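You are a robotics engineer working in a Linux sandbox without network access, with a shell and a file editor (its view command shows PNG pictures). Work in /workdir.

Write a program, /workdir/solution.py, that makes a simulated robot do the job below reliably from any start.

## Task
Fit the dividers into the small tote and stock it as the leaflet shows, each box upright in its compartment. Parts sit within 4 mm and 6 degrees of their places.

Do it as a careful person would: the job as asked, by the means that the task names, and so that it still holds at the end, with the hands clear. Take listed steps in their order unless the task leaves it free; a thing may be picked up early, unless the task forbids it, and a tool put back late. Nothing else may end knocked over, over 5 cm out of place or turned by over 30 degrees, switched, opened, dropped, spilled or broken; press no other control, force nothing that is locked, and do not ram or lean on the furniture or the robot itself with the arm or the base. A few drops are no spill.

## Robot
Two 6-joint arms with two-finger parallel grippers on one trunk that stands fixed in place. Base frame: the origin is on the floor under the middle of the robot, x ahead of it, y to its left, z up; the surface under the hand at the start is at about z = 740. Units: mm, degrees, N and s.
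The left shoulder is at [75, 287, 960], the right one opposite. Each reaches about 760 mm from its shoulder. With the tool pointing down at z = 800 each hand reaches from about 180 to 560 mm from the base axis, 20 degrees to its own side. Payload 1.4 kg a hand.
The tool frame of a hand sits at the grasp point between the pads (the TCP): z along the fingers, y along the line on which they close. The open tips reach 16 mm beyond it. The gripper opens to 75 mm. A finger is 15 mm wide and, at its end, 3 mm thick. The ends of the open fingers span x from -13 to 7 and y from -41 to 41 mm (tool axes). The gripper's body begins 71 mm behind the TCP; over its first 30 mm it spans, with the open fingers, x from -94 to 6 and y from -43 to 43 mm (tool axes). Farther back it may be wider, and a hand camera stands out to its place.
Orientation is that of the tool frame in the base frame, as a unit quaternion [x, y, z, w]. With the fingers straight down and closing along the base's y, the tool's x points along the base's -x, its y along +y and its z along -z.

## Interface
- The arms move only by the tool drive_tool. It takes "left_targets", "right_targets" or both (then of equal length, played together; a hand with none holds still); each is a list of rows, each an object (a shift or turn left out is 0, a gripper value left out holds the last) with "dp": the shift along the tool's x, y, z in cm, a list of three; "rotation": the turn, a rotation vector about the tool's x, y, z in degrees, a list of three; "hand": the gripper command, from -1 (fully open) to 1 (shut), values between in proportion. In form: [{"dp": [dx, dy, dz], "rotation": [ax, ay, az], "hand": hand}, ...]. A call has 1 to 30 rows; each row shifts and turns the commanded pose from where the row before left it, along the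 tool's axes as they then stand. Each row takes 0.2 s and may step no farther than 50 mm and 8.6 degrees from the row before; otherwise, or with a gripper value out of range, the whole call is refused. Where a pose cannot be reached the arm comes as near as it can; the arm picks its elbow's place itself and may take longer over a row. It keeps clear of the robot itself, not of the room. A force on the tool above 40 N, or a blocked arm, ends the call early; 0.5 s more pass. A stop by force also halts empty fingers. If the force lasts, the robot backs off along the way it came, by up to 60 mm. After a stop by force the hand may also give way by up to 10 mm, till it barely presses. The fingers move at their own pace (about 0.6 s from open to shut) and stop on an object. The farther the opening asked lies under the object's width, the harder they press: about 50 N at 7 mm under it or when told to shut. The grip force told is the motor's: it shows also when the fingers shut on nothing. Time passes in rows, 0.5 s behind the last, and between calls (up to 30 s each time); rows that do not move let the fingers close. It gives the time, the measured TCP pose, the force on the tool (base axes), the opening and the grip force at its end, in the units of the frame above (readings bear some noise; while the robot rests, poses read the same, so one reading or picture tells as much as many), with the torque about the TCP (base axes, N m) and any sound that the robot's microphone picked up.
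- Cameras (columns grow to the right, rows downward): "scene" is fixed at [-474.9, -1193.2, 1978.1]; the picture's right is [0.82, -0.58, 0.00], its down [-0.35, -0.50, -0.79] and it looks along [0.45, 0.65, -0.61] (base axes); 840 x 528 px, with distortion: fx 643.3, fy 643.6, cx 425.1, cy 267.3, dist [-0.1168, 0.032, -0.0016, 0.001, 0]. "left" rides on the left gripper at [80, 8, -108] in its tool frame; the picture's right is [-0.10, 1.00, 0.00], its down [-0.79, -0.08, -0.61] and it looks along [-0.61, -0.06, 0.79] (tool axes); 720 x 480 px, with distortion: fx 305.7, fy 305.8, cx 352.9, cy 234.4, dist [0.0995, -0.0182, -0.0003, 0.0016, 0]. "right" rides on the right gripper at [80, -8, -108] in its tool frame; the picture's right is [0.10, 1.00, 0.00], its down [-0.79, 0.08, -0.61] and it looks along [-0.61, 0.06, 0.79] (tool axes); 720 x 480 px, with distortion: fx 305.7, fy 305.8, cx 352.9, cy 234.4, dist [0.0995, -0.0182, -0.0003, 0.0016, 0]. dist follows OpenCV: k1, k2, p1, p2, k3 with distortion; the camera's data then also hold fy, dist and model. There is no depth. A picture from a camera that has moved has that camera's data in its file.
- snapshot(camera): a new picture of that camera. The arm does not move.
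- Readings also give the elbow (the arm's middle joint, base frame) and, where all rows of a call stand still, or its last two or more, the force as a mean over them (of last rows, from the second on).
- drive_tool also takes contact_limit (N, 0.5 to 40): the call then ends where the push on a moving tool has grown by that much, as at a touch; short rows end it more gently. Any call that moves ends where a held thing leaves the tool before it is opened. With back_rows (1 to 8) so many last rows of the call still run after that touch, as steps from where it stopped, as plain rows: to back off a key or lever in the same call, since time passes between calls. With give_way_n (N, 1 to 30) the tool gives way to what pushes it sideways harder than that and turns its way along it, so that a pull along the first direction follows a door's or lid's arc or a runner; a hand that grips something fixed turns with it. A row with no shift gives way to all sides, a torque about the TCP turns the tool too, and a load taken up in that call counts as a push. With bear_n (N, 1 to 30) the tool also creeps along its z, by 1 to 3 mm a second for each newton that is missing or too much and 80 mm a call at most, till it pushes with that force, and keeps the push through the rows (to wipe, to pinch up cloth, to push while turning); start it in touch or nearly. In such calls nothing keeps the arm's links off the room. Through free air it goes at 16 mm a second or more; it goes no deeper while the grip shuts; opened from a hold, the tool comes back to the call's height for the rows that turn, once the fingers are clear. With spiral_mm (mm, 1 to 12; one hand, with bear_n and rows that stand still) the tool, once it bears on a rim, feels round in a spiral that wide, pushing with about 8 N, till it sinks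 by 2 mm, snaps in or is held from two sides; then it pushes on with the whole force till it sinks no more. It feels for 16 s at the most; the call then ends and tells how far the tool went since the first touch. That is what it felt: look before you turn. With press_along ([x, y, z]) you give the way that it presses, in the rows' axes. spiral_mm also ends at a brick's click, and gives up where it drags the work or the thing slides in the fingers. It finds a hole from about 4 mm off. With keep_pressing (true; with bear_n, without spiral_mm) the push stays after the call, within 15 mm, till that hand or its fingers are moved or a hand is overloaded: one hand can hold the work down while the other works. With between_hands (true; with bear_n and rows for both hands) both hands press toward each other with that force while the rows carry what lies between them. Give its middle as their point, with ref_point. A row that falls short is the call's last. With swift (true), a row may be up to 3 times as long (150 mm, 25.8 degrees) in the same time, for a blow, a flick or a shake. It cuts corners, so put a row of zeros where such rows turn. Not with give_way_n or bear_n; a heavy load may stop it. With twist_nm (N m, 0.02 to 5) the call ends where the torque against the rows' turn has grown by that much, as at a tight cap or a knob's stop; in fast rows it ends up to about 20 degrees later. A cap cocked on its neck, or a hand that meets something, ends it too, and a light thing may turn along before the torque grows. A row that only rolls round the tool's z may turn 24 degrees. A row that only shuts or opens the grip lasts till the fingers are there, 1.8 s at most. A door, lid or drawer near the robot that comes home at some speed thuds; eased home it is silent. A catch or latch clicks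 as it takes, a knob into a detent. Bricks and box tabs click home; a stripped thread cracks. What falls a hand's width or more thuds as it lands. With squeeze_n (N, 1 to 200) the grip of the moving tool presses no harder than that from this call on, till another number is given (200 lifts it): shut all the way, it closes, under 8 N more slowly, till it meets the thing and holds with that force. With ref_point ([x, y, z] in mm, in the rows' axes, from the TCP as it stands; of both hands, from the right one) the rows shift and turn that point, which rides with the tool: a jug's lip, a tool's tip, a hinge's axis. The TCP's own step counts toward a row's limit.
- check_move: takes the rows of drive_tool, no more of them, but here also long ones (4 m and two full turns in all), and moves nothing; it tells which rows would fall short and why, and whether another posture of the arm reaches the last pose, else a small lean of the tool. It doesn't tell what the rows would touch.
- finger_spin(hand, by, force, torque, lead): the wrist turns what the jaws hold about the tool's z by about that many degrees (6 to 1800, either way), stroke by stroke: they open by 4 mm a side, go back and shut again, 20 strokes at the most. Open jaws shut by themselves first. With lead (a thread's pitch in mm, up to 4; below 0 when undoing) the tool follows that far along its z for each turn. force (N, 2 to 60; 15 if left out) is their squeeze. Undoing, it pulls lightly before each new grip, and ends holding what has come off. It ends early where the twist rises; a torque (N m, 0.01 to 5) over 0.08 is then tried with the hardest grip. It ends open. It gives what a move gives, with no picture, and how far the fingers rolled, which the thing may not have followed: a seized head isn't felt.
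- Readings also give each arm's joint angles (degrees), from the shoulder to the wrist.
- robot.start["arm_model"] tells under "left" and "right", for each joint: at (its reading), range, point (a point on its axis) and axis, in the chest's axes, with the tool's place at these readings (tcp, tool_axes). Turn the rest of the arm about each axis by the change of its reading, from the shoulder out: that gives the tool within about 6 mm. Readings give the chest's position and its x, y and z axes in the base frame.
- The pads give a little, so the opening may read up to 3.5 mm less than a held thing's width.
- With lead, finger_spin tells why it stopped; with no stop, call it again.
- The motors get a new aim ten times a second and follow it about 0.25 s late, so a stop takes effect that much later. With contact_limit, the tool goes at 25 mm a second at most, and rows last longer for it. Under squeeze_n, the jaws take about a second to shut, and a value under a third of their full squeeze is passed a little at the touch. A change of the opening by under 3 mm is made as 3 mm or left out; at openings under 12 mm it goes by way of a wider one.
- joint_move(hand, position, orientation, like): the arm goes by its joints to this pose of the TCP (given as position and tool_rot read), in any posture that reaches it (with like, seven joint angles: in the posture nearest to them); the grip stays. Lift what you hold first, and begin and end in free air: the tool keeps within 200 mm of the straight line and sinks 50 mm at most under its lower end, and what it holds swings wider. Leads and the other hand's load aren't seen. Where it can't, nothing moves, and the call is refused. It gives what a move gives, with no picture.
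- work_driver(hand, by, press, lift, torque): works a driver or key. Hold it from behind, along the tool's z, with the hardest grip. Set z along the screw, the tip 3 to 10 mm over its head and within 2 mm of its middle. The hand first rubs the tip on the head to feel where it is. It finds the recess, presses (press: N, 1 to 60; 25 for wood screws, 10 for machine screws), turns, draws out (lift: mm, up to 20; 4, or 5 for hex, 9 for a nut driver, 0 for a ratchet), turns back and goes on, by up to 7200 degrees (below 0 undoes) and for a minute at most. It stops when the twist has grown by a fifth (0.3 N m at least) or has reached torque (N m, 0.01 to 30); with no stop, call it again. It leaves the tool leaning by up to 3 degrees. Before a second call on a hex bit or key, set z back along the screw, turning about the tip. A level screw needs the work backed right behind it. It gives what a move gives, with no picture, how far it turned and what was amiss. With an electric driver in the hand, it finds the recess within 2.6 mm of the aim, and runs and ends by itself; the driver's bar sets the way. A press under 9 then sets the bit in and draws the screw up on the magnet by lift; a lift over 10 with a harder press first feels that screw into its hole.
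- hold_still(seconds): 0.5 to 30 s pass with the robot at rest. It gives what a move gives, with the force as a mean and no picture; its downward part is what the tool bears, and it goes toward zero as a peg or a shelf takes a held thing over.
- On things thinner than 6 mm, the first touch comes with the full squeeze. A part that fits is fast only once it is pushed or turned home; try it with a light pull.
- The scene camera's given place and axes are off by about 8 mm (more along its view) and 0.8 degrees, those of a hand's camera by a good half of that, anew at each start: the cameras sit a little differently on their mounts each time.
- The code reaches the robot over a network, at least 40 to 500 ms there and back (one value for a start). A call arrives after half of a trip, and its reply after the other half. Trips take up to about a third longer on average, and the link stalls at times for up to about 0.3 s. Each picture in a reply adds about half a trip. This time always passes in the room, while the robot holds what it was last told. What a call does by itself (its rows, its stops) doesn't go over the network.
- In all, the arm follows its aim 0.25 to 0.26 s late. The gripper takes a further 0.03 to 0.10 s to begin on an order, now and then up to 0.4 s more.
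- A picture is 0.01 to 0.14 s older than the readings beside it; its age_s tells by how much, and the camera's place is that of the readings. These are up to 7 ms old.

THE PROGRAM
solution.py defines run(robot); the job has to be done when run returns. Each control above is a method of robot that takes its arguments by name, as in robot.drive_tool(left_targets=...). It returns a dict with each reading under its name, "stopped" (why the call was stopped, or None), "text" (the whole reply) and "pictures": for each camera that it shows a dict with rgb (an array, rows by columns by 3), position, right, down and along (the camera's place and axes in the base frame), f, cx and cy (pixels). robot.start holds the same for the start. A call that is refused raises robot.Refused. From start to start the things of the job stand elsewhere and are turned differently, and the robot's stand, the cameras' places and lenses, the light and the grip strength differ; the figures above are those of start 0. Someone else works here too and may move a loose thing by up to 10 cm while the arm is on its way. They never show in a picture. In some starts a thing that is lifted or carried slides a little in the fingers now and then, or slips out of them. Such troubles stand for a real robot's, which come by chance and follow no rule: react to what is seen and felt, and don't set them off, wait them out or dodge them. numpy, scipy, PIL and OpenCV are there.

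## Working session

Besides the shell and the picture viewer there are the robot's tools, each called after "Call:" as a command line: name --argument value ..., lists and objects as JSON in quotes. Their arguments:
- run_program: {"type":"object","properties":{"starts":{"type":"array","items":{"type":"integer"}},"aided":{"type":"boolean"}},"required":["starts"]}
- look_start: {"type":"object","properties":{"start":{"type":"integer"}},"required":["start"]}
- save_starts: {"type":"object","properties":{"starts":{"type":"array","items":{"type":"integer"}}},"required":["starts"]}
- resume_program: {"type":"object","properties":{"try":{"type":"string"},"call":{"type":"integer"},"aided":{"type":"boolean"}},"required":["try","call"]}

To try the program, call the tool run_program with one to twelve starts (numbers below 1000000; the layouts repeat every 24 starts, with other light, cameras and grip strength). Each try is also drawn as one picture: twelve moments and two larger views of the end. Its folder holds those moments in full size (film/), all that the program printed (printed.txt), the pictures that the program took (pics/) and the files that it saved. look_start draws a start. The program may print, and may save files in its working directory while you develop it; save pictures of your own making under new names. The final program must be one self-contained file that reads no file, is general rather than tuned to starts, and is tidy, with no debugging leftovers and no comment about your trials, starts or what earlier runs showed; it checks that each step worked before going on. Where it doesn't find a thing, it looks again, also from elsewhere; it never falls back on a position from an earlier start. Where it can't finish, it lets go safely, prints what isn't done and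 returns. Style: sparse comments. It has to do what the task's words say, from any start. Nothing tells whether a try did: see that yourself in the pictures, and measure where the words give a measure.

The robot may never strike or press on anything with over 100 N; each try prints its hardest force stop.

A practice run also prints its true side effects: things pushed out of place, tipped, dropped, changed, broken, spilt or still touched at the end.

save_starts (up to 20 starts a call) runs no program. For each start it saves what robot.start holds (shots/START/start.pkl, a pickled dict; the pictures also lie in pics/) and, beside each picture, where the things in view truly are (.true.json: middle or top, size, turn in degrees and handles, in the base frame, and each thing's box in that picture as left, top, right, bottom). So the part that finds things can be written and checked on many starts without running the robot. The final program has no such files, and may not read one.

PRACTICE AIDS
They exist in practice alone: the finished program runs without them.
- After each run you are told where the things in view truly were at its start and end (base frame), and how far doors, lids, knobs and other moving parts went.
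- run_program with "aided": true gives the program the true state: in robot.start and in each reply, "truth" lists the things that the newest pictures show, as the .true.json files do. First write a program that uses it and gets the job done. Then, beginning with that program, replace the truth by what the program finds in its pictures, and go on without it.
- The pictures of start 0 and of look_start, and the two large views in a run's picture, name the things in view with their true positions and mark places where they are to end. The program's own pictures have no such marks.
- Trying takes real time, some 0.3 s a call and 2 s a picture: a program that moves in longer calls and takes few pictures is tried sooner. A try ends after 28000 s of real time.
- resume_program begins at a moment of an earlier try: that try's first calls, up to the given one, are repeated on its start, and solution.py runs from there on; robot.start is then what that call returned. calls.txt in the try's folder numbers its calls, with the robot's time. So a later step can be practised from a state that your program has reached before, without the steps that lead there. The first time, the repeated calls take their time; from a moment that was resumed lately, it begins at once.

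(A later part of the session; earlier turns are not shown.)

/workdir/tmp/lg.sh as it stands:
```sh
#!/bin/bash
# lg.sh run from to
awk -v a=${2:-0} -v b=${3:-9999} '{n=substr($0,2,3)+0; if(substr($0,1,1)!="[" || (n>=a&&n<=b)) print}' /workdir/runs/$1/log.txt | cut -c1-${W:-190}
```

Call:
run_program --starts '[115,108,98,104]' --aided true

```text
start 115: the program ran to its end; ended at 2935 s after 1024 calls; force stops 0; side effects: none; picture: runs/019_start115/film.png
truly, at the start (base frame, mm): small tote middle [508.0, 55.0, 775.0], turned -87.0 degrees; long divider middle [288.0, 99.0, 776.0], turned -101.0 degrees; long divider middle [331.0, 91.0, 776.0], turned -101.0 degrees; short divider middle [492.0, 343.0, 776.0], turned -94.0 degrees; short divider middle [536.0, 340.0, 776.0], turned -94.0 degrees; short divider middle [580.0, 338.0, 776.0], turned -94.0 degrees; candle bulb box middle [548.0, -413.0, 788.0], turned -133.0 degrees; candle bulb box middle [401.0, 440.0, 788.0], turned 57.0 degrees; gauze box middle [766.0, -335.0, 787.0], turned 40.0 degrees; loose tea box middle [444.0, -492.0, 786.0], turned 18.0 degrees; hand cream box middle [291.0, -263.0, 784.0], turned -1.0 degrees; ear plug box middle [500.0, -317.0, 783.0], turned 101.0 degrees; loose tea box middle [698.0, 345.0, 786.0], turned 51.0 degrees; hand cream box middle [550.0, -233.0, 784.0], turned 39.0 degrees; ear plug box middle [340.0, -142.0, 783.0], turned 107.0 degrees; small battery box middle [289.0, -480.0, 782.0], turned -46.0 degrees
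truly, at the end (base frame, mm): small tote middle [508.0, 57.0, 775.0], turned -87.0 degrees; long divider middle [475.0, 56.0, 774.0], turned -87.0 degrees; long divider middle [541.0, 58.0, 774.0], turned -87.0 degrees; short divider middle [508.0, 57.0, 774.0], turned -178.0 degrees; short divider middle [504.0, 131.0, 774.0], turned -177.0 degrees; short divider middle [512.0, -17.0, 774.0], turned -177.0 degrees; candle bulb box middle [571.0, 171.0, 792.0], turned -87.0 degrees; candle bulb box middle [571.0, 96.0, 792.0], turned 2.0 degrees; gauze box middle [576.0, 22.0, 791.0], turned 93.0 degrees; loose tea box middle [577.0, -51.0, 790.0], turned 93.0 degrees; hand cream box middle [502.0, 169.0, 788.0], turned 3.0 degrees; ear plug box middle [443.0, 92.0, 787.0], turned 93.0 degrees; loose tea box middle [513.0, -53.0, 790.0], turned 93.0 degrees; hand cream box middle [439.0, 167.0, 788.0], turned 3.0 degrees; ear plug box middle [506.0, 94.0, 787.0], turned -177.0 degrees; small battery box middle [448.0, -57.0, 786.0], turned -87.0 degrees
right arm: stopped in row 6 (right hand): the held thing left the tool; the commanded pose is now the measured one
the blue box is not where it was
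the blue box is not where it was
the blue box does not go down to its place
the orange box is not where it was
Not in place: blue, orange
pictures 386 calls 1024 sim 2934.4 real 1728

start 108: the program ran to its end; ended at 2209 s after 813 calls; force stops 1, the hardest at 40 N; side effects: none; picture: runs/019_start108/film.png
truly, at the start (base frame, mm): small tote middle [535.0, -99.0, 775.0], turned -82.0 degrees; long divider middle [283.0, -121.0, 776.0], turned -89.0 degrees; long divider middle [327.0, -120.0, 776.0], turned -89.0 degrees; short divider middle [552.0, 197.0, 776.0], turned -101.0 degrees; short divider middle [595.0, 188.0, 776.0], turned -101.0 degrees; short divider middle [638.0, 179.0, 776.0], turned -101.0 degrees; candle bulb box middle [391.0, -461.0, 788.0], turned 127.0 degrees; candle bulb box middle [348.0, 110.0, 788.0], turned -130.0 degrees; gauze box middle [596.0, -469.0, 787.0], turned -102.0 degrees; loose tea box middle [336.0, -563.0, 786.0], turned 27.0 degrees; hand cream box middle [575.0, -327.0, 784.0], turned 87.0 degrees; ear plug box middle [691.0, -391.0, 783.0], turned -179.0 degrees; loose tea box middle [449.0, 148.0, 786.0], turned -164.0 degrees; hand cream box middle [425.0, -323.0, 784.0], turned -102.0 degrees; ear plug box middle [299.0, -473.0, 783.0], turned -156.0 degrees; small battery box middle [553.0, -559.0, 782.0], turned 100.0 degrees
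truly, at the end (base frame, mm): small tote middle [535.0, -100.0, 775.0], turned -82.0 degrees; long divider middle [567.0, -95.0, 774.0], turned -82.0 degrees; long divider middle [502.0, -104.0, 774.0], turned 98.0 degrees; short divider middle [545.0, -174.0, 774.0], turned -172.0 degrees; short divider middle [524.0, -26.0, 774.0], turned 8.0 degrees; short divider middle [535.0, -100.0, 774.0], turned 8.0 degrees; candle bulb box middle [595.0, -54.0, 792.0], turned -172.0 degrees; candle bulb box middle [585.0, 21.0, 792.0], turned -172.0 degrees; gauze box middle [604.0, -127.0, 791.0], turned -82.0 degrees; loose tea box middle [617.0, -199.0, 790.0], turned 98.0 degrees; hand cream box middle [454.0, 1.0, 788.0], turned 98.0 degrees; ear plug box middle [464.0, -72.0, 787.0], turned -172.0 degrees; loose tea box middle [552.0, -212.0, 790.0], turned -172.0 degrees; hand cream box middle [518.0, 10.0, 788.0], turned -82.0 degrees; ear plug box middle [529.0, -64.0, 787.0], turned -172.0 degrees; small battery box middle [475.0, -146.0, 786.0], turned 98.0 degrees
The tote is divided and stocked.
pictures 322 calls 813 sim 2208.8 real 1463

start 98: the program ran to its end; ended at 2502 s after 925 calls; force stops 0; side effects: none; picture: runs/019_start98/film.png
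truly, at the start (base frame, mm): small tote middle [528.0, 96.0, 775.0], turned -95.0 degrees; long divider middle [298.0, 194.0, 776.0], turned -108.0 degrees; long divider middle [340.0, 180.0, 776.0], turned -108.0 degrees; short divider middle [488.0, 389.0, 776.0], turned -77.0 degrees; short divider middle [531.0, 399.0, 776.0], turned -77.0 degrees; short divider middle [573.0, 409.0, 776.0], turned -77.0 degrees; candle bulb box middle [471.0, -211.0, 788.0], turned -179.0 degrees; candle bulb box middle [378.0, 392.0, 788.0], turned 147.0 degrees; gauze box middle [696.0, -220.0, 787.0], turned 68.0 degrees; loose tea box middle [285.0, -128.0, 786.0], turned 155.0 degrees; hand cream box middle [590.0, -158.0, 784.0], turned -11.0 degrees; ear plug box middle [302.0, -242.0, 783.0], turned 121.0 degrees; loose tea box middle [394.0, 529.0, 786.0], turned -85.0 degrees; hand cream box middle [581.0, -363.0, 784.0], turned 54.0 degrees; ear plug box middle [308.0, -344.0, 783.0], turned 135.0 degrees; small battery box middle [391.0, -296.0, 782.0], turned 7.0 degrees
truly, at the end (base frame, mm): small tote middle [527.0, 96.0, 775.0], turned -95.0 degrees; long divider middle [494.0, 99.0, 774.0], turned -95.0 degrees; long divider middle [559.0, 92.0, 774.0], turned -95.0 degrees; short divider middle [527.0, 96.0, 774.0], turned -5.0 degrees; short divider middle [534.0, 170.0, 774.0], turned -5.0 degrees; short divider middle [520.0, 21.0, 774.0], turned -6.0 degrees; candle bulb box middle [605.0, 201.0, 792.0], turned 175.0 degrees; candle bulb box middle [597.0, 127.0, 792.0], turned 175.0 degrees; gauze box middle [588.0, 55.0, 791.0], turned 85.0 degrees; loose tea box middle [583.0, -21.0, 790.0], turned 85.0 degrees; hand cream box middle [539.0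, 206.0, 788.0], turned 85.0 degrees; ear plug box middle [532.0, 132.0, 787.0], turned 175.0 degrees; loose tea box middle [519.0, -15.0, 790.0], turned 175.0 degrees; hand cream box middle [472.0, 213.0, 788.0], turned 85.0 degrees; ear plug box middle [465.0, 140.0, 787.0], turned 84.0 degrees; small battery box middle [450.0, -7.0, 786.0], turned -95.0 degrees
the long divider does not go into its slots
The tote is divided and stocked.
pictures 369 calls 925 sim 2501.7 real 1596

start 104: the program ran to its end; ended at 3057 s after 1059 calls; force stops 0; side effects: none; picture: runs/019_start104/film.png
truly, at the start (base frame, mm): small tote middle [575.0, 44.0, 775.0], turned -78.0 degrees; long divider middle [340.0, 16.0, 776.0], turned -96.0 degrees; long divider middle [384.0, 11.0, 776.0], turned -96.0 degrees; short divider middle [474.0, 342.0, 776.0], turned -93.0 degrees; short divider middle [518.0, 339.0, 776.0], turned -93.0 degrees; short divider middle [562.0, 337.0, 776.0], turned -93.0 degrees; candle bulb box middle [316.0, -274.0, 788.0], turned -165.0 degrees; candle bulb box middle [652.0, 376.0, 788.0], turned 176.0 degrees; gauze box middle [480.0, -266.0, 787.0], turned -157.0 degrees; loose tea box middle [339.0, -384.0, 786.0], turned -92.0 degrees; hand cream box middle [671.0, -186.0, 784.0], turned 143.0 degrees; ear plug box middle [570.0, -274.0, 783.0], turned 140.0 degrees; loose tea box middle [362.0, 255.0, 786.0], turned -74.0 degrees; hand cream box middle [686.0, -364.0, 784.0], turned -140.0 degrees; ear plug box middle [396.0, -189.0, 783.0], turned -108.0 degrees; small battery box middle [792.0, -348.0, 782.0], turned 179.0 degrees
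truly, at the end (base frame, mm): small tote middle [574.0, 44.0, 775.0], turned -78.0 degrees; long divider middle [541.0, 37.0, 774.0], turned -78.0 degrees; long divider middle [606.0, 50.0, 774.0], turned -78.0 degrees; short divider middle [589.0, -29.0, 774.0], turned -168.0 degrees; short divider middle [559.0, 116.0, 774.0], turned -168.0 degrees; short divider middle [574.0, 44.0, 774.0], turned -168.0 degrees; candle bulb box middle [630.0, 96.0, 792.0], turned -79.0 degrees; candle bulb box middle [617.0, 167.0, 792.0], turned -168.0 degrees; gauze box middle [644.0, 20.0, 791.0], turned -78.0 degrees; loose tea box middle [660.0, -51.0, 790.0], turned -78.0 degrees; hand cream box middle [486.0, 140.0, 788.0], turned 102.0 degrees; ear plug box middle [502.0, 66.0, 787.0], turned -168.0 degrees; loose tea box middle [597.0, -63.0, 790.0], turned -168.0 degrees; hand cream box middle [550.0, 154.0, 788.0], turned -168.0 degrees; ear plug box middle [568.0, 81.0, 787.0], turned -78.0 degrees; small battery box middle [518.0, -6.0, 786.0], turned -169.0 degrees
the long divider does not go into its slots
the purple box does not go down to its place
The tote is divided and stocked.
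pictures 411 calls 1059 sim 3057.0 real 1859
```

```bash
cd /workdir; python tmp/fin.py 019_start115 019_start108 019_start98 019_start104; for s in 115 108 98 104; do echo == $s; grep -E "CALIB|MISHAP|RETRY|DRAG|dragged|HANDOVER|CORRECT|STOPPED|CHECK|SOUND|REFUSED|forget|True$" runs/019_start$s/log.txt | grep -v -E "review|new " | cut -c1-150; done
```

```text
019_start115 RETRY4 MISHAP5 CORRECT10 forget1 REFUSED0 SOUND0 
   lo 0,-1(0.5,-0.0) lo -0,1(-0.1,0.0) sh 0,0(0.2,-0.4) sh 0,0(0.0,0.4) sh -0,-0(0.0,0.9) bl 3,-1(3.7,0.2) bl -1,-1(0.0,-0.7) pi 0,-1(1.7,-0.6) re -2,-0(-1.8,-0.1) or -0,1(0.3,1.4) pu -0,-0(0.5,0.4) re -1,1(-0.2,0.7) or 3,2(2.1,2.4) pu 3,1(2.2,1.6) gr ?(-1.9,1.1) gr -0,1(-0.1,0.3)
019_start108 RETRY4 MISHAP0 CORRECT2 forget0 REFUSED0 SOUND0 
   lo -0,0(0.0,-0.4) lo -0,1(0.1,-0.3) sh -0,-0(0.1,-0.2) sh 0,0(0.1,-0.2) sh -1,1(0.4,0.7) bl 1,1(1.6,1.7) bl 0,0(1.1,0.3) pi -1,1(-0.4,0.5) re 2,2(2.0,1.6) or -2,-0(-0.4,0.4) pu -1,-1(0.1,-0.3) re 1,-2(1.3,-2.3) or -0,-0(-0.8,-0.1) pu -1,1(-0.2,0.6) gr -0,-0(0.4,-0.6) gr ?(-1.8,-0.1)
019_start98 RETRY3 MISHAP1 CORRECT1 forget0 REFUSED0 SOUND0 
   lo -1,-1(-0.1,-0.8) lo -0,0(-0.2,-0.5) sh -0,-1(-0.3,-0.7) sh 0,0(0.0,-0.3) sh 1,0(0.6,-0.1) bl 3,-0(2.5,0.1) bl 1,-0(2.1,0.3) pi -1,2(-0.8,2.2) re 0,-0(0.7,0.2) or 2,-1(2.6,-0.9) pu 2,-1(2.7,-0.5) re 2,0(2.1,-0.5) or 1,0(0.4,-0.2) pu 0,1(0.6,0.8) gr ?(0.4,-0.8) gr -2,2(-1.2,1.9)
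019_start104 RETRY5 MISHAP2 CORRECT4 forget0 REFUSED0 SOUND0 
   lo -0,-1(-0.2,-0.2) lo -1,0(-0.2,-0.0) sh -1,-0(0.1,-0.5) sh -0,0(0.1,-0.6) sh 0,-1(0.2,-0.6) bl 2,-0(2.6,-0.2) bl -0,2(0.2,1.7) pi -2,-1(-1.3,-1.1) re -1,1(-0.4,0.3) or -1,1(-0.2,1.5) pu 2,0(2.3,-0.1) re 0,2(1.3,1.6) or -0,1(-0.2,0.6) pu -0,-1(-0.0,-0.8) gr 1,-0(0.6,-1.4) gr ?(0.1,0.6)
== 115
[ 10] CALIBRATED [1308, 1366, 1372, 1222]
[165] STOPPED stopped in row 6 (right hand): the held thing left the tool; the commanded pose is now the measured one
[165] RETRY right arm: stopped in row 6 (right hand): the held thing left the tool; the commanded pose is now the measured one
[165] MISHAP right arm: stopped in row 6 (right hand): the held thing left the tool; the commanded pose is now the measured one
[191] CORRECT pink 4.84 [ 4.54 -2.36 -0.95 -0.04 -0.15  0.52]
[199] MISHAP the blue box is not where it was
[211]         forget blue [221. -99. 788.] 0.12
[212] MISHAP the blue box is not where it was
[225] RETRY the blue box does not go down to its place
[229] RETRY the blue box does not go down to its place
[234] RETRY the blue box does not go down to its place
[234] MISHAP the blue box does not go down to its place
[252] CORRECT blue 2.27 [ 2.89 -0.29 -0.72  0.08 -0.1   0.38]
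[269] CORRECT red 8.7 [ 4.19  0.3  -0.37 -0.04 -0.12  0.03]
[276] CORRECT red 8.15 [ 3.52  1.37 -0.49 -0.02 -0.06  0.18]
[294] CORRECT blue 2.25 [ 4.78 -0.72 -0.71 -0.06 -0.23 -2.11]
[312] CORRECT blue 2.25 [ 2.29 -2.11 -0.65 -0.06  0.02 -0.18]
[320] CORRECT blue 2.25 [ 4.14 -1.23 -0.51  0.05  0.04 -0.05]
[328] MISHAP the orange box is not where it was
[345] CORRECT orange inf [ 2.44  1.74 -0.3   0.03 -0.24 -0.28]
[347] CORRECT orange inf [ 2.45  1.77 -0.31  0.04 -0.27 -0.29]
[349] CORRECT orange inf [ 2.37  1.69 -0.3   0.03 -0.27 -0.25]
== 108
[ 10] CALIBRATED [1596, 1453, 1358, 1369]
[ 24] RETRY the long divider does not go into its slots
[ 37] RETRY the long divider does not go into its slots
[ 88] DRAG short left 8.04 [ -2.   0.  23.   0. 180.   0.] [497.86 195.16 775.97]
[ 91] dragged [-12.83  30.25   0.    -0.     0.    18.12] [-14.19  35.04  -0.02  -0.01   0.01  17.65]
[ 92] MOVE short left 24.54 [  40.      0.     23.35   -0.   -140.     -0.  ] [503.77 195.75 776.     0.     0.01  97.24] [ 533.31 -167.93  774.1 ] Tr
[ 96] HANDOVER [ 27.1    1.94 120.46  14.21  62.75  78.41] [-58.     0.    24.15   0.   160.     0.  ]
[161] STOPPED stopped in row 12 (left hand): the force on the tool passed its limit at 40 N (the readings are from after the stop); the commanded pose
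[161] RETRY left arm: stopped in row 12 (left hand): the force on the tool passed its limit at 40 N (the readings are from after the stop); the comman
[192] RETRY the red box does not go down to its place
[202] CORRECT red 9.16 [-3.5  -0.8  -0.41 -0.07  0.05 -0.26]
[213] CHECK tote True
[271] CORRECT red 4.11 [-2.48  1.69 -0.39  0.    0.03  0.52]
== 98
[ 10] CALIBRATED [1604, 1546, 1549, 1591]
[ 27] RETRY the long divider does not go into its slots
[ 42] RETRY the long divider does not go into its slots
[ 63] RETRY the long divider does not go into its slots
[ 63] MISHAP the long divider does not go into its slots
[ 64] HANDOVER [24.79 12.55 90.71 51.59 80.82 92.81] [-66.     0.    21.04   0.   122.     0.  ]
[ 69] HANDOVER [ 62.71   2.52 137.15 -21.61  83.13 -20.53] [  18.      0.     24.15   -0.   -160.     -0.  ]
[246] CHECK tote True
[265] CORRECT red 9.81 [ 3.66  3.06 -0.58 -0.05 -0.12 -0.83]
== 104
[ 10] CALIBRATED [1323, 1013, 1573, 1554]
[ 26] RETRY the long divider does not go into its slots
[ 39] RETRY the long divider does not go into its slots
[ 56] RETRY the long divider does not go into its slots
[ 56] MISHAP the long divider does not go into its slots
[ 57] HANDOVER [ 59.92  17.66 144.59 -71.52 151.83  96.03] [-67.     0.    23.99 173.87  -0.    46.59]
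[ 63] HANDOVER [26.63 36.38 89.77 26.23 49.95 67.11] [-66.     0.    23.59   0.   143.     0.  ]
[257] CORRECT pink 24.57 [-2.85  1.16 -0.6  -0.01 -0.23 -0.29]
[294] CORRECT purple 9.93 [ 2.75 -1.75 -0.48  0.14 -0.    0.46]
[300] MISHAP the purple box does not go down to its place
[321] CORRECT orange 10.95 [ 1.37  2.64 -0.37 -0.08 -0.38 -0.13]
[350] RETRY the green box does not go down to its place
[359] RETRY the green box does not go down to its place
[372] CORRECT blue 3.42 [ 3.6  -0.51 -0.47 -0.01 -0.11 -1.03]
```

View /workdir/runs/019_start115/film.png

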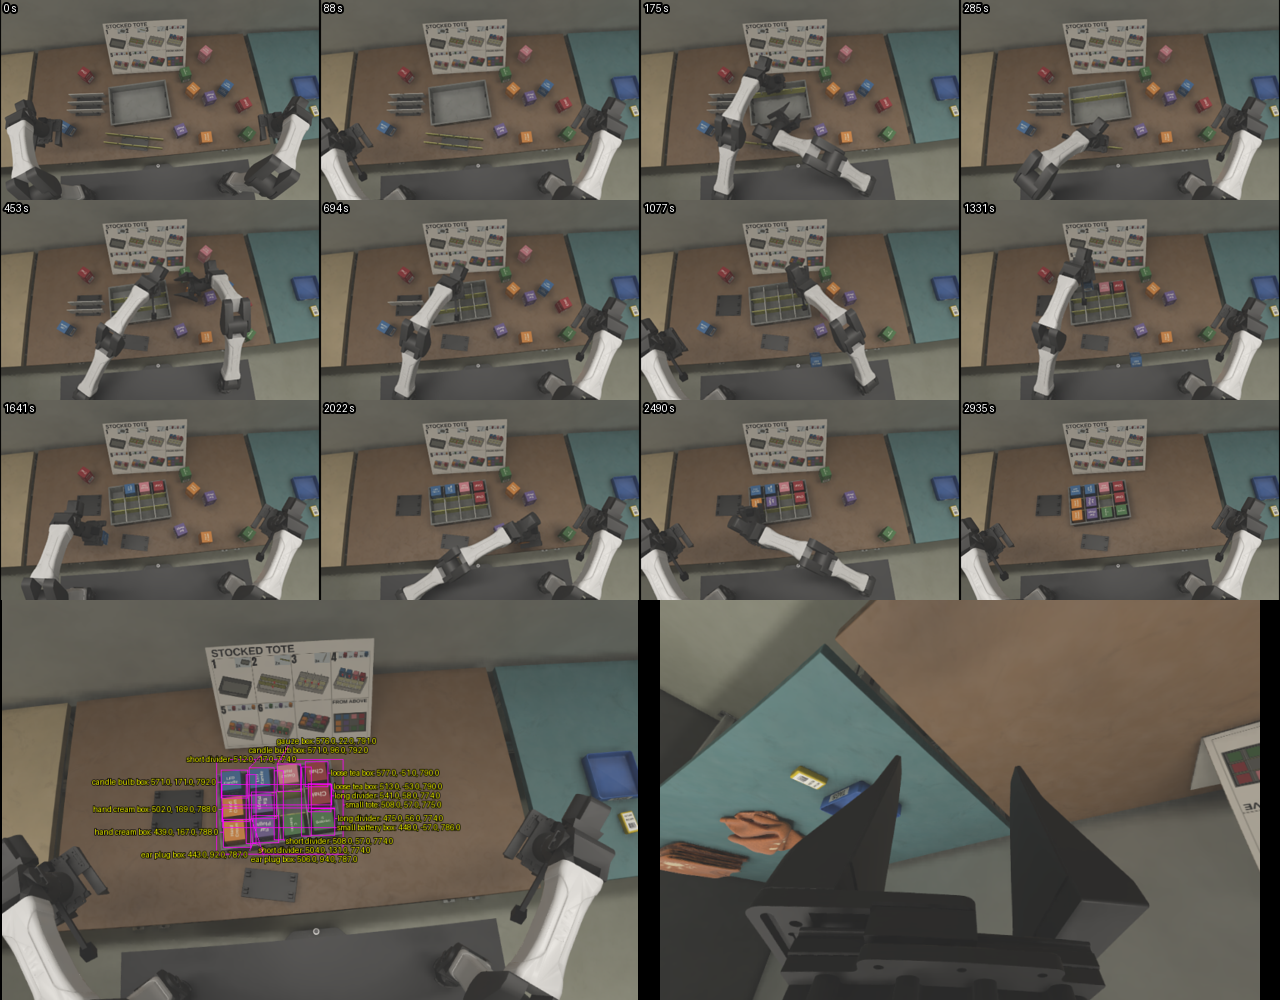

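```bash
cd /workdir && W=200 tmp/lg.sh 019_start98 15 63 | grep -v -E "review|see " ; echo; W=200 tmp/lg.sh 019_start104 15 56 | grep -v -E "review|see "; echo;  W=200 tmp/lg.sh 019_start108 15 60 | grep -v -E "review|see "
```

```text
[ 15] hold 2.2 [   2.97    0.25   24.29    0.49 -159.57   -1.53] False
[ 16] hold 2.2 [   3.29    0.24   25.26    0.59 -158.87   -1.59] False
[ 16] watch 0.13 [1 1 1 0 1 1 1 1 0 1]
[ 19] steer 1.79 [ 1.6   1.11  2.01 -0.23 -0.12  0.  ]
[ 21] steer 2.35 [-0.86  0.58  5.59 -0.43  0.17 -0.53]
[ 23] steer 1.96 [-1.2   0.11  4.79 -0.28  0.01 -0.31]
[ 25] steer 2.49 [ 1.79 -0.06  3.15 -0.14  0.13 -0.01]
[ 27] steer 3.43 [ 4.13 -1.28 -6.76  0.74  0.3   0.16]
[ 27] ends (78, 7, -2) [-1.58 -1.91  7.1  -1.5  -2.44  8.58]
[ 27] RETRY the long divider does not go into its slots
[ 28] hold 2.2 [   4.96    0.21   24.98    0.64 -160.16   -1.65] False
[ 29] hold 2.2 [   5.22    0.24   25.71    0.66 -159.66   -1.64] False
[ 29] watch 0.15 [1 1 1 0 1 1 1 1 0 1]
[ 32] steer 1.88 [-0.6  -0.79  4.63 -0.01  0.08 -0.15]
[ 34] steer 0.88 [ 0.82  0.28  0.8  -0.27 -0.01 -0.19]
[ 34] ends (78, 7, -2) [-1.05  0.8  -0.4  -1.05  0.35 -0.45]
[ 36] steer 1.7 [ 2.46 -2.4  -0.39  0.75  0.12  0.35]
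[ 38] steer 1.6 [ 1.59 -0.73  3.5   0.28  0.07  0.2 ]
[ 38] ends (67, 7, -2) [-2.87 -1.23 -2.81 -2.86 -0.74 -2.46]
[ 40] steer 1.72 [ 2.31 -1.58 -1.51  0.8   0.3   0.34]
[ 42] steer 3.0 [-0.91 -0.81  7.59  0.28  0.05  0.06]
[ 42] ends (67, 7, 0.5) [-2.09 -0.83 -7.49 -2.08 -1.03 -7.26]
[ 42] RETRY the long divider does not go into its slots
[ 43] hold 2.2 [   4.99    0.22   24.57    0.7  -160.03   -1.65] False
[ 44] hold 2.2 [   5.19    0.24   25.24    0.68 -159.57   -1.65] False
[ 44] watch 0.16 [1 1 1 0 1 1 1 1 0 1]
[ 47] steer 1.62 [ 3.1  -1.22 -2.56  0.54  0.05  0.19]
[ 49] steer 1.76 [ 1.77 -2.01 -0.5   0.48  0.1   0.22]
[ 51] steer 1.49 [-0.29 -0.51  3.67 -0.06 -0.07 -0.35]
[ 53] steer 2.08 [ 0.83  0.86  4.34 -0.51  0.07 -0.19]
[ 55] steer 1.78 [ 2.46 -1.67 -0.59  0.55  0.09  0.32]
[ 55] ends (78, 7, -2) [-2.14 -2.6   1.23 -2.12 -2.    1.69]
[ 57] steer 1.08 [ 1.98 -0.64 -0.08 -0.    0.13 -0.07]
[ 59] steer 1.36 [ 1.9  -1.03  1.59 -0.02  0.08 -0.08]
[ 59] ends (67, 7, -2) [-2.45 -0.81 -0.97 -2.43 -1.17 -0.55]
[ 61] steer 1.5 [ 3.08 -1.2  -1.87  0.16  0.12  0.16]
[ 63] steer 4.48 [ 5.29 -3.55 -9.88  1.05  0.04  0.51]
[ 63] ends (67, 7, 0.5) [-1.11 -5.19 10.99 -1.1  -4.58 11.19]
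[ 63] RETRY the long divider does not go into its slots
[ 63] MISHAP the long divider does not go into its slots

[ 15] hold 2.2 [  61.39   -0.19   22.47    0.05 -159.98   -0.12] False
[ 15] watch 0.04 [1 1 1 1 0 0 0 1 1 1]
[ 18] steer 3.72 [-6.11  1.7   7.32 -0.89 -0.15 -0.58]
[ 20] steer 4.95 [-5.39  1.45  9.62 -0.86 -0.46 -0.4 ]
[ 22] steer 2.17 [-2.33  2.63  1.19 -0.54 -0.13 -0.23]
[ 24] steer 3.91 [ 5.23  0.13 -8.19  0.59  0.12  0.22]
[ 26] steer 3.39 [-5.06  0.55  6.19 -0.67 -0.3  -0.25]
[ 26] ends (78, 7, -2) [-3.37  1.18 -8.47 -3.29  1.21 -6.92]
[ 26] RETRY the long divider does not go into its slots
[ 27] hold 2.2 [  60.95   -0.24   20.69    0.12 -160.48   -0.19] False
[ 28] hold 2.2 [  60.9    -0.25   21.      0.08 -160.51   -0.18] False
[ 28] watch 0.03 [1 1 1 0 0 0 1 1 0 1]
[ 31] steer 1.91 [ 0.92  0.98 -4.61  0.06 -0.06  0.14]
[ 33] steer 2.08 [ 0.59 -0.25 -4.41  0.09  0.23  0.21]
[ 35] steer 2.61 [ 0.76 -0.71 -5.91  0.25  0.19 -0.02]
[ 37] steer 1.6 [-1.81  0.45 -0.46 -0.17 -0.06 -0.13]
[ 39] steer 3.32 [-3.69  1.77  6.69 -0.66 -0.23 -0.22]
[ 39] ends (78, 7, -2) [-1.86  2.45 -8.29 -1.8   2.4  -7.1 ]
[ 39] RETRY the long divider does not go into its slots
[ 40] hold 2.2 [  60.76   -0.1    23.05    0.03 -160.52   -0.07] False
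[ 41] hold 2.2 [  60.79   -0.09   23.17    0.04 -160.46   -0.05] False
[ 41] watch 0.06 [1 1 1 1 0 0 1 1 1 1]
[ 44] steer 2.66 [-2.71  0.72  5.05 -0.4  -0.29 -0.32]
[ 46] steer 1.89 [-2.61  2.06  3.39 -0.59 -0.09 -0.31]
[ 48] steer 2.75 [-2.51  3.26  4.26 -0.69 -0.35 -0.19]
[ 50] steer 1.7 [-1.43  1.94  0.9  -0.52 -0.09 -0.15]
[ 52] steer 2.11 [-0.87  0.51  4.91 -0.33 -0.09 -0.05]
[ 52] ends (78, 7, -2) [ 0.49  1.04 -5.28  0.51  0.72 -4.81]
[ 54] steer 2.58 [ 2.27 -1.   -6.11  0.55  0.35  0.22]
[ 56] steer 2.62 [ 2.53 -2.36 -6.18  0.78  0.34  0.19]
[ 56] ends (67, 7, -2) [ 1.01 -3.41  7.87  0.93 -2.98  6.12]
[ 56] RETRY the long divider does not go into its slots
[ 56] MISHAP the long divider does not go into its slots

[ 15]         locate 0.4 [np.True_, np.True_, np.False_, np.False_, np.True_, np.True_, np.False_, np.True_, np.False_]
[ 15] hold 2.2 [-36.46   0.35  22.86  -0.04 136.43  -0.23] False
[ 15] watch 0.29 [1 0 1 1 1 1 1 1 1 1]
[ 18] steer 3.65 [ 4.55 -0.12  4.02 -0.01  0.95 -0.78]
[ 20] steer 0.3 [-0.29 -0.29 -0.11 -0.18  0.05 -0.03]
[ 20] ends (78, 7, -2) [-0.07 -0.45  0.38 -0.08  0.26  0.11]
[ 22] steer 1.78 [-1.69  0.45  2.45 -0.36 -0.25  0.16]
[ 24] steer 2.5 [ 1.3  -0.77  4.56 -0.14  1.08  0.21]
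[ 24] ends (67, 7, -2) [-1.33 -0.42 -1.98 -1.54 -0.67 -7.5 ]
[ 24] RETRY the long divider does not go into its slots
[ 25] hold 2.2 [-35.89   0.27  28.37  -0.01 134.85  -0.15] False
[ 26] hold 2.2 [-35.73   0.26  28.41   0.   134.79  -0.1 ] False
[ 26] watch 0.33 [1 1 0 1 1 1 1 1 1 1]
[ 29] steer 3.13 [-4.77  3.77 -4.05 -0.44 -0.31  0.23]
[ 31] steer 1.63 [-2.06 -0.19  0.55 -0.15 -0.15  0.13]
[ 33] steer 4.01 [-0.58  0.74  6.32  0.02  0.33 -0.34]
[ 35] steer 2.39 [-3.05 -2.77 -4.54 -0.   -0.21  0.18]
[ 37] steer 4.44 [-8.75  0.31 -4.58 -0.28 -0.48  0.48]
[ 37] ends (78, 7, -2) [-2.96  1.12  8.69 -2.84  0.38 11.11]
[ 37] RETRY the long divider does not go into its slots
[ 38] hold 2.2 [-35.44   0.18  28.39   0.12 134.69  -0.  ] False
[ 39] hold 2.2 [-35.93   0.2   28.4    0.15 134.76  -0.04] False
[ 39] watch 0.18 [1 0 0 1 1 1 1 1 1 1]
[ 42] steer 1.33 [-2.18  1.54 -1.38 -0.12  0.02  0.25]
[ 44] steer 2.07 [-0.61 -2.3   1.26  0.42  0.26 -0.52]
[ 46] steer 2.39 [ 3.14 -0.86  4.3   0.08  0.24 -0.26]
[ 48] steer 0.83 [ 0.34 -0.01  1.77  0.06  0.11 -0.22]
[ 48] ends (78, 7, -2) [-0.97 -0.42 -1.24 -1.    0.14 -1.78]
[ 50] steer 1.34 [-3.11  0.53  0.07 -0.03 -0.26  0.13]
[ 52] steer 0.87 [ 1.57 -1.03  1.38  0.19  0.16 -0.11]
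[ 52] ends (67, 7, -2) [ 0.2  -1.12 -1.79  0.16 -1.45 -2.61]
[ 54] steer 0.4 [-0.28 -0.3   0.57  0.18  0.02 -0.18]
[ 54] ends (67, 7, 0.5) [-0.59 -0.55 -0.14 -0.6  -0.56 -0.23]
[ 56] level 2.5 [-0.47 -0.23  1.48 -0.46 -0.28  3.5 ]
[ 58] steer 0.46 [-0.89  0.22 -0.78  0.17 -0.2  -0.29]
[ 58] ends (36, 0, 0) [-0.27 -0.28  0.8  -0.27  0.14  1.83]
[ 60] steer 0.53 [-1.42 -0.29 -0.77  0.18 -0.19 -0.09]
[ 60] ends (12, 0, 0) [-0.63 -0.36  1.19 -0.63 -0.68  2.14]
```

```bash
cd /workdir && for s in 115 108 98 104; do echo == $s; grep -B3 -A3 " down \[" runs/019_start$s/log.txt | grep -E "steer| down |SET" | cut -c1-90 | awk '{printf "%s | ", $0; if ($0 ~ /SET/) print ""}' | sed 's/  */ /g' | cut -c1-230; done
```

```text
== 115
[152] steer 0.62 [ 0.34 0.68 0.31 -0.15 0.13 0.09] | [152] down [ 1.25 0.84 0.61 0.27 -0.08 0.04] | [161] steer 0.27 [ 0.5 0.22 -0.1 0.16 -0.02 0.03] | [161] down [-0.42 0.28 0.19 -0.02 -0.33 0.18] | [162] SET [0.22 0.84 0. 0. 0. 
[177] steer 0.78 [ 0.8 -0.13 1.38 0.03 -0.14 0.26] | [177] down [ 0.03 -0.77 0.2 0.04 -0.37 -0.1 ] | [188] steer 0.66 [-1.09 -0.08 -0.8 0.01 -0.08 0.04] | [188] down [ 5.55 -1.23 5.3 -0.32 -1.49 0.29] | [189] SET [ 4.03 -2.28 -0.6
[195] steer 0.84 [ 0.79 0.76 0.48 -0.07 0.82 0.21] | [195] down [ 0.64 -1.03 0.08 -0.14 -0.24 -0.07] | [196] SET [ 1.38 -1.46 -0.74 0. -0.12 0.01] | 
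[208] steer 0.79 [ 1.27 -0.52 0.78 -0.1 0.29 0.18] | [208] down [ 1.3 0.13 0.47 -0.18 -0.36 0.1 ] | [239] steer 0.73 [0.76 0.01 0.47 0.14 0.09 0.03] | [239] down [ 0.16 0.91 0.03 0.32 0.09 -0.21] | [249] steer 0.44 [ 0.27 -0.53 -0
[257] steer 0.54 [ 0.67 0.4 0.86 -0.08 0.21 -0.02] | [257] down [ 0.27 -0.78 -0.51 -0.06 -0.05 -0.13] | [265] steer 0.65 [-0.34 0.13 1.8 0.11 0.12 0.09] | [266] steer 0.89 [ 1.28 -0.67 1.3 0.17 0.04 0.1 ] | [266] down [ 2.01 -0.14
[309] steer 0.99 [ 0.28 -1.2 -0.04 0.13 -0.04 0.04] | [309] down [ 0.4 -0.19 -0.62 0.07 -0.19 -0. ] | [317] steer 0.58 [ 0.1 -0.74 0.32 0.09 0.02 0.11] | [317] down [ 2.07 -1.29 0.05 0.02 -0.44 -0.16] | [318] SET [ 3.75 -1.27 -0.2
[325] steer 0.65 [-0.24 -0.78 0.79 0.01 -0.06 -0.07] | [325] down [ 1.59 0.22 0.45 -0.08 -0.37 0. ] | [326] SET [ 3.28 -0.53 -0.19 0.03 0.02 -0.13] | 
[342] steer 0.73 [-0.45 -0.35 -1.31 -0.01 -0.09 0.07] | [342] down [ 1.92 2.61 1.29 0.66 -0.6 -0.15] | [360] steer 0.75 [ 0.2 -0.95 -0.89 0.03 0. 0.2 ] | [360] down [-0.17 0.65 0.28 0.17 -0.09 -0.06] | [372] steer 0.92 [ 0.13 1.06
== 108
[198] steer 1.29 [ 1.2 -1.54 -0.4 -0. 0.14 0.14] | [199] steer 1.78 [ 0.14 -2.29 -0.05 0.13 -0.08 0.15] | [199] down [-1.18 -1.1 -0.5 -0.14 0.17 0.02] | [200] SET [-3.32 -0.78 -0.55 -0.01 0.06 -0.11] | 
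[206] steer 0.6 [-0.45 0.38 -0.51 -0.12 0.61 -0.16] | [206] down [ 2.35 1.87 0.27 0.05 -0.46 0.17] | [207] SET [ 1.9 1.36 -0.59 -0.01 -0.03 0.3 ] | 
[216] steer 0.58 [ 0.67 -1.29 -0.8 0.12 0.04 0.08] | [217] steer 0.87 [ 1.36 0.24 0.15 -0.02 0.12 -0.22] | [217] down [ 2.01 1.38 0.48 0.28 -0.3 0.08] | [218] SET [ 1.01 1.45 -0.47 0.04 -0.04 -0.38] | 
[226] steer 1.41 [ 0.35 -0.1 -2.04 0.09 0.12 0.04] | [227] steer 0.7 [ 1.08 -0.41 0.92 -0.06 0.13 -0.02] | [227] down [ 0.61 1.49 0.33 0.09 -0.23 -0.16] | [228] SET [ 0.68 -0.09 -0.56 -0.02 -0.03 -0.5 ] | 
[238] steer 0.24 [-0.35 -0.31 -0.33 0.1 -0.08 0.14] | [238] down [ 0.38 0.83 0.41 0.02 -0.29 0.18] | [239] SET [-0.82 0.3 -0.5 -0.01 -0.11 0.18] | 
[249] steer 1.12 [ 1.83 0.72 0.88 -0.11 -0.03 -0.07] | [250] steer 0.56 [ 0.25 -0.75 -0.32 -0.01 -0.14 0.2 ] | [250] down [ 0.55 0.05 0.32 0.17 -0.17 0.08] | [251] SET [-1.27 0.43 -0.18 -0.01 -0.14 -0.06] | 
[259] steer 0.61 [ 0.75 -0.31 -0.24 0.1 -0.02 0.11] | [259] down [-0.77 0.17 0.29 0.15 0.01 0.17] | [260] SET [-2.13 1.67 -0.32 -0.05 -0.12 0.46] | 
[268] steer 0.61 [ 0.96 0.4 0.77 -0.04 -0.04 -0.06] | [268] down [ 0.82 -0.09 0.48 0.14 -0.11 -0.06] | [276] steer 0.49 [ 0.5 -0.13 -0.63 0.04 -0.02 0.14] | [276] down [ 1.02 0.33 0.23 0.17 -0.27 0.04] | [277] SET [-2.28 -1.38 -0.
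[287] steer 1.27 [ 1.66 -0.36 -0.37 0.1 0.04 0.08] | [288] steer 0.58 [ 0.88 0.33 0.06 -0.04 0.01 -0.03] | [288] down [ 0.59 0.04 0.48 0.07 -0.19 -0.02] | [289] SET [-0.18 0.15 -0.32 -0.04 -0.17 -0.37] | 
[298] steer 0.62 [ 0.75 -0.47 -0.25 -0.04 -0.03 0.07] | [298] down [ 1.34 -0.05 0.3 0.16 -0.13 -0.01] | [308] steer 0.57 [-0.63 -0.43 -0.97 -0.04 -0.19 0.21] | [308] down [ 0.44 0.03 0.39 -0.07 -0.07 0.14] | [318] steer 1.56 [ 1.6
== 98
[226] steer 0.42 [-0.43 -0.81 0.78 0.25 -0.17 0.05] | [227] steer 0.26 [-0.02 0.26 -0.22 -0.15 0.02 -0.14] | [227] down [-0.51 0.42 0. 0.18 0.02 0.22] | [228] SET [-0.76 0.58 0. 0. 0. 0.18] | 
[238] steer 1.17 [ 1.57 -0.4 -0.82 -0. 0.04 0.04] | [239] steer 0.3 [ 0.41 -0.15 -0.01 0.15 0.01 0. ] | [239] down [ 0.57 0.69 0.19 0.12 -0.1 -0.07] | [240] SET [ 0.47 0.47 0. 0. 0. -0.09] | 
[251] steer 1.97 [ 3.11 -1.06 0.06 0.15 0.2 -0.24] | [252] steer 1.84 [ 2.23 0.08 -0.73 -0.01 0.09 -0.16] | [252] down [ 1.72 1.18 0.2 0.39 -0.46 -0.15] | [253] SET [-0.19 2.05 -0.63 -0. -0.26 -0.23] | 
[261] steer 0.69 [ 0.61 1.26 -2.05 -0.03 -0.11 0.06] | [262] steer 0.73 [ 1.06 0.87 -0.29 -0.06 -0.08 -0.04] | [262] down [ 4.14 2.72 1.92 0.42 -1.16 -0.07] | [263] SET [ 3.97 2.96 -0.72 -0.05 -0.14 -0.71] | 
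[269] steer 1.67 [ 3.24 -1.21 1.22 0.05 0.35 -0.09] | [270] steer 0.88 [-0.32 1. -0.44 -0.23 0.11 0.05] | [270] down [ 1.81 -0.04 0.11 0.13 -0.44 -0.04] | [271] SET [ 0.54 0.07 -0.55 -0.02 -0.16 -0.47] | 
[278] steer 0.1 [-0.01 0.34 0.11 0.07 0.12 -0.13] | [279] steer 0.45 [-0.52 -0.13 -0.74 0.09 0.05 -0.05] | [279] down [ 1.7 -0.08 -0.21 -0.12 -0.28 0.05] | [280] SET [ 1.7 0.47 -0.49 0.02 -0.04 0.04] | 
[287] steer 0.39 [-1.3 0.16 -0.39 0.01 -0.06 0.02] | [288] steer 0.31 [ 0.08 -0.37 0.47 0.02 0.11 -0.05] | [288] down [ 1.36 -0.35 -0.27 -0.05 -0.23 0.04] | [289] SET [ 2.21 0.25 -0.5 0. -0.03 0.32] | 
[296] steer 0.45 [-0.23 1.17 1.46 -0.07 0.07 -0.15] | [297] steer 0.68 [-0.4 -0.07 0.49 0.12 -0.23 -0.05] | [297] down [ 1.9 0.15 -0.33 0. -0.5 0.07] | [298] SET [ 1.42 -0.69 -0.16 0.01 -0.09 0.24] | 
[307] steer 0.57 [-0.33 1.49 1.56 -0.09 0.07 -0.08] | [308] steer 0.23 [ 0.15 0.11 -0.08 -0.16 -0.03 0.19] | [308] down [ 1.11 -0.61 0.44 -0.04 -0.28 -0.04] | [309] SET [ 1.6 -0.39 -0.27 -0.03 -0.08 -0.04] | 
[318] steer 0.75 [-0.07 -0.89 0.92 0.1 -0.15 0.04] | [318] down [ 1.5 0.08 -0.11 -0.1 -0.31 -0.04] | [319] SET [ 2.12 -0.44 -0.49 -0. -0.05 0.29] | 
[327] steer 0.27 [ 0.78 0.1 0.85 -0.02 -0. -0.22] | [328] steer 0.88 [ 0.66 0.64 -0.36 -0.07 0.06 0.05] | [328] down [ 0.93 0.73 0.2 0.18 -0.1 -0. ] | [329] SET [ 0.77 0.66 0. 0. 0. -0.04] | 
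[336] steer 0.45 [ 2.08 0.91 0.07 -0.03 0.33 0.03] | [337] steer 0.78 [ 1.31 0.37 -0.29 0.07 -0.07 -0.05] | [337] down [ 1.03 1.11 0.51 0.26 -0.32 -0.15] | [338] SET [ 0.26 1.02 -0.25 -0.06 -0.27 -0.73] | 
[346] steer 0.34 [ 0.37 0.08 1.35 -0. 0.24 -0.01] | [347] steer 0.57 [-0.35 -0.2 0.77 0.16 0.05 0.1 ] | [347] down [ 0.77 -0.75 -0.06 -0.02 -0.24 -0.07] | [348] SET [ 0.14 -0.75 -0.38 -0. 0.04 0.04] | 
[357] steer 0.27 [ 0.42 -0.32 0.11 0.05 -0.15 -0.06] | [357] down [ 0.96 0.94 -0.42 0.19 -0.23 -0.07] | [365] steer 0.31 [-0.78 0.33 0.28 -0.03 0.06 -0.09] | [366] steer 0.55 [ 0.19 -0.11 1.1 -0.09 0. 0.18] | [366] down [ 1. 0.11 
== 104
[224] steer 1.59 [ 1.18 -1.9 -0.45 0.04 -0. 0.13] | [225] steer 0.47 [ 0.16 0.61 -0.41 -0.16 -0.17 -0.03] | [225] down [-1.47 0.31 0.45 -0.03 -0.02 0.05] | [226] SET [-2.33 0.6 -0.64 -0.02 -0.23 0.13] | 
[234] steer 2.27 [ 4.26 -0.11 0.29 -0.07 0.2 -0.02] | [235] steer 0.98 [-1.14 0.1 -1.69 -0.12 -0.14 0.06] | [235] down [ 1.28 -0.47 0.46 0.07 -0.16 -0. ] | [236] SET [ 0.19 0.6 -0.68 -0. -0.13 0.24] | 
[243] steer 0.76 [-2.89 0.03 -1.43 -0.02 0.01 -0.03] | [244] steer 0.9 [-1.45 -0.28 -1.1 -0.04 -0.18 0.01] | [244] down [ 0.09 1.06 -1.21 0.06 0.12 0.05] | [253] steer 1.03 [ 0.22 -0.2 -1.54 0.02 0.12 -0.02] | [254] steer 0.4 [-0.
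[262] steer 0.91 [ 0.47 1.13 0.52 -0.17 0.2 -0.04] | [262] down [ 0.05 -0.79 0.42 0.03 -0.15 -0.08] | [263] SET [-1.41 -1.02 -0.77 -0.01 -0.16 -0.15] | 
[271] steer 0.52 [ 0.44 -1.11 -0.98 -0.08 0.07 0.04] | [272] steer 0.75 [ 1.12 -0.29 -0.46 -0.18 0.02 0.08] | [272] down [ 2.61 1.96 1.67 0.52 -0.4 0. ] | [273] SET [ 0.96 1.33 -0.43 0.07 -0.35 -0.45] | 
[281] steer 1.43 [ 1.78 -0.14 -0.81 -0.21 0.05 -0.25] | [282] steer 0.75 [ 1.22 -0.5 -0.29 -0.11 0.09 0.03] | [282] down [ 2.87 0.86 0.83 0.26 -0.8 0. ] | [283] SET [ 2.16 1.66 -0.42 0.01 -0.14 -0.19] | 
[291] steer 0.29 [-0.26 0.01 -0.57 0.04 0.15 0.05] | [291] down [ 1.88 -1.08 0.39 -0.23 -0.43 0.03] | [308] steer 1.58 [-2.2 -1.32 0.04 -0.12 -0.02 0.06] | [308] down [ 0.35 -0.77 -0.01 -0.14 -0.04 -0.18] | [309] SET [ 1.74 0.56 0
[318] steer 0.89 [ 0.97 -0.15 1.52 -0.11 0.22 0.21] | [318] down [ 1. -0.41 -0.42 -0.01 -0.14 0.07] | [326] steer 0.6 [-0.85 -0.06 -0.89 -0.03 -0.04 -0.23] | [326] down [-0.39 -0.22 -0.94 0.08 0.01 0.15] | [334] steer 0.65 [ 1.06 
[368] steer 1.12 [ 1.81 -0.61 -0.52 -0.02 0.39 -0.06] | [369] steer 1.96 [ 3.64 -1.43 -0.8 0.01 0.71 -0.33] | [369] down [ 2.04 0.03 1.02 0.08 -0.53 -0.34] | [370] SET [ 0.92 -0.68 -0.25 0.01 -0.27 -0.5 ] | 
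[377] steer 0.17 [-0.4 -0. -0. -0.14 0.14 0.1 ] | [377] down [ 1.84 -0.11 -0.52 -0.08 -0.22 0.18] | [378] SET [ 2.41 -0.38 -0.5 0.06 0.1 0.5 ] | 
[386] steer 0.9 [ 3.89 1.37 0.92 -0.19 -0.03 -0.11] | [387] steer 0.9 [ 1.66 -0.78 -0.13 -0.1 0.05 0.02] | [387] down [ 1.83 0.9 0.79 0.25 -0.41 -0.01] | [388] SET [-0.23 0.35 -0.16 -0.04 -0.26 -0.1 ] | 
[398] steer 0.95 [ 1.44 -0.12 0.4 -0.04 0.08 -0.09] | [398] down [ 2. 0.63 0.32 0.26 -0.3 0.02] | [399] SET [ 0.19 0.93 -0.33 -0. -0.03 -0.07] | 
[407] steer 0.58 [ 2.61 -0.82 0.85 0.15 0.2 -0.07] | [408] steer 0.23 [ 0.02 0.19 -0.47 -0.15 -0.18 0.12] | [408] down [ 0.5 0.06 0.35 0.11 -0.1 -0.06] | [409] SET [-0.1 -0.76 -0.18 0.03 -0.12 0.22] | 
```

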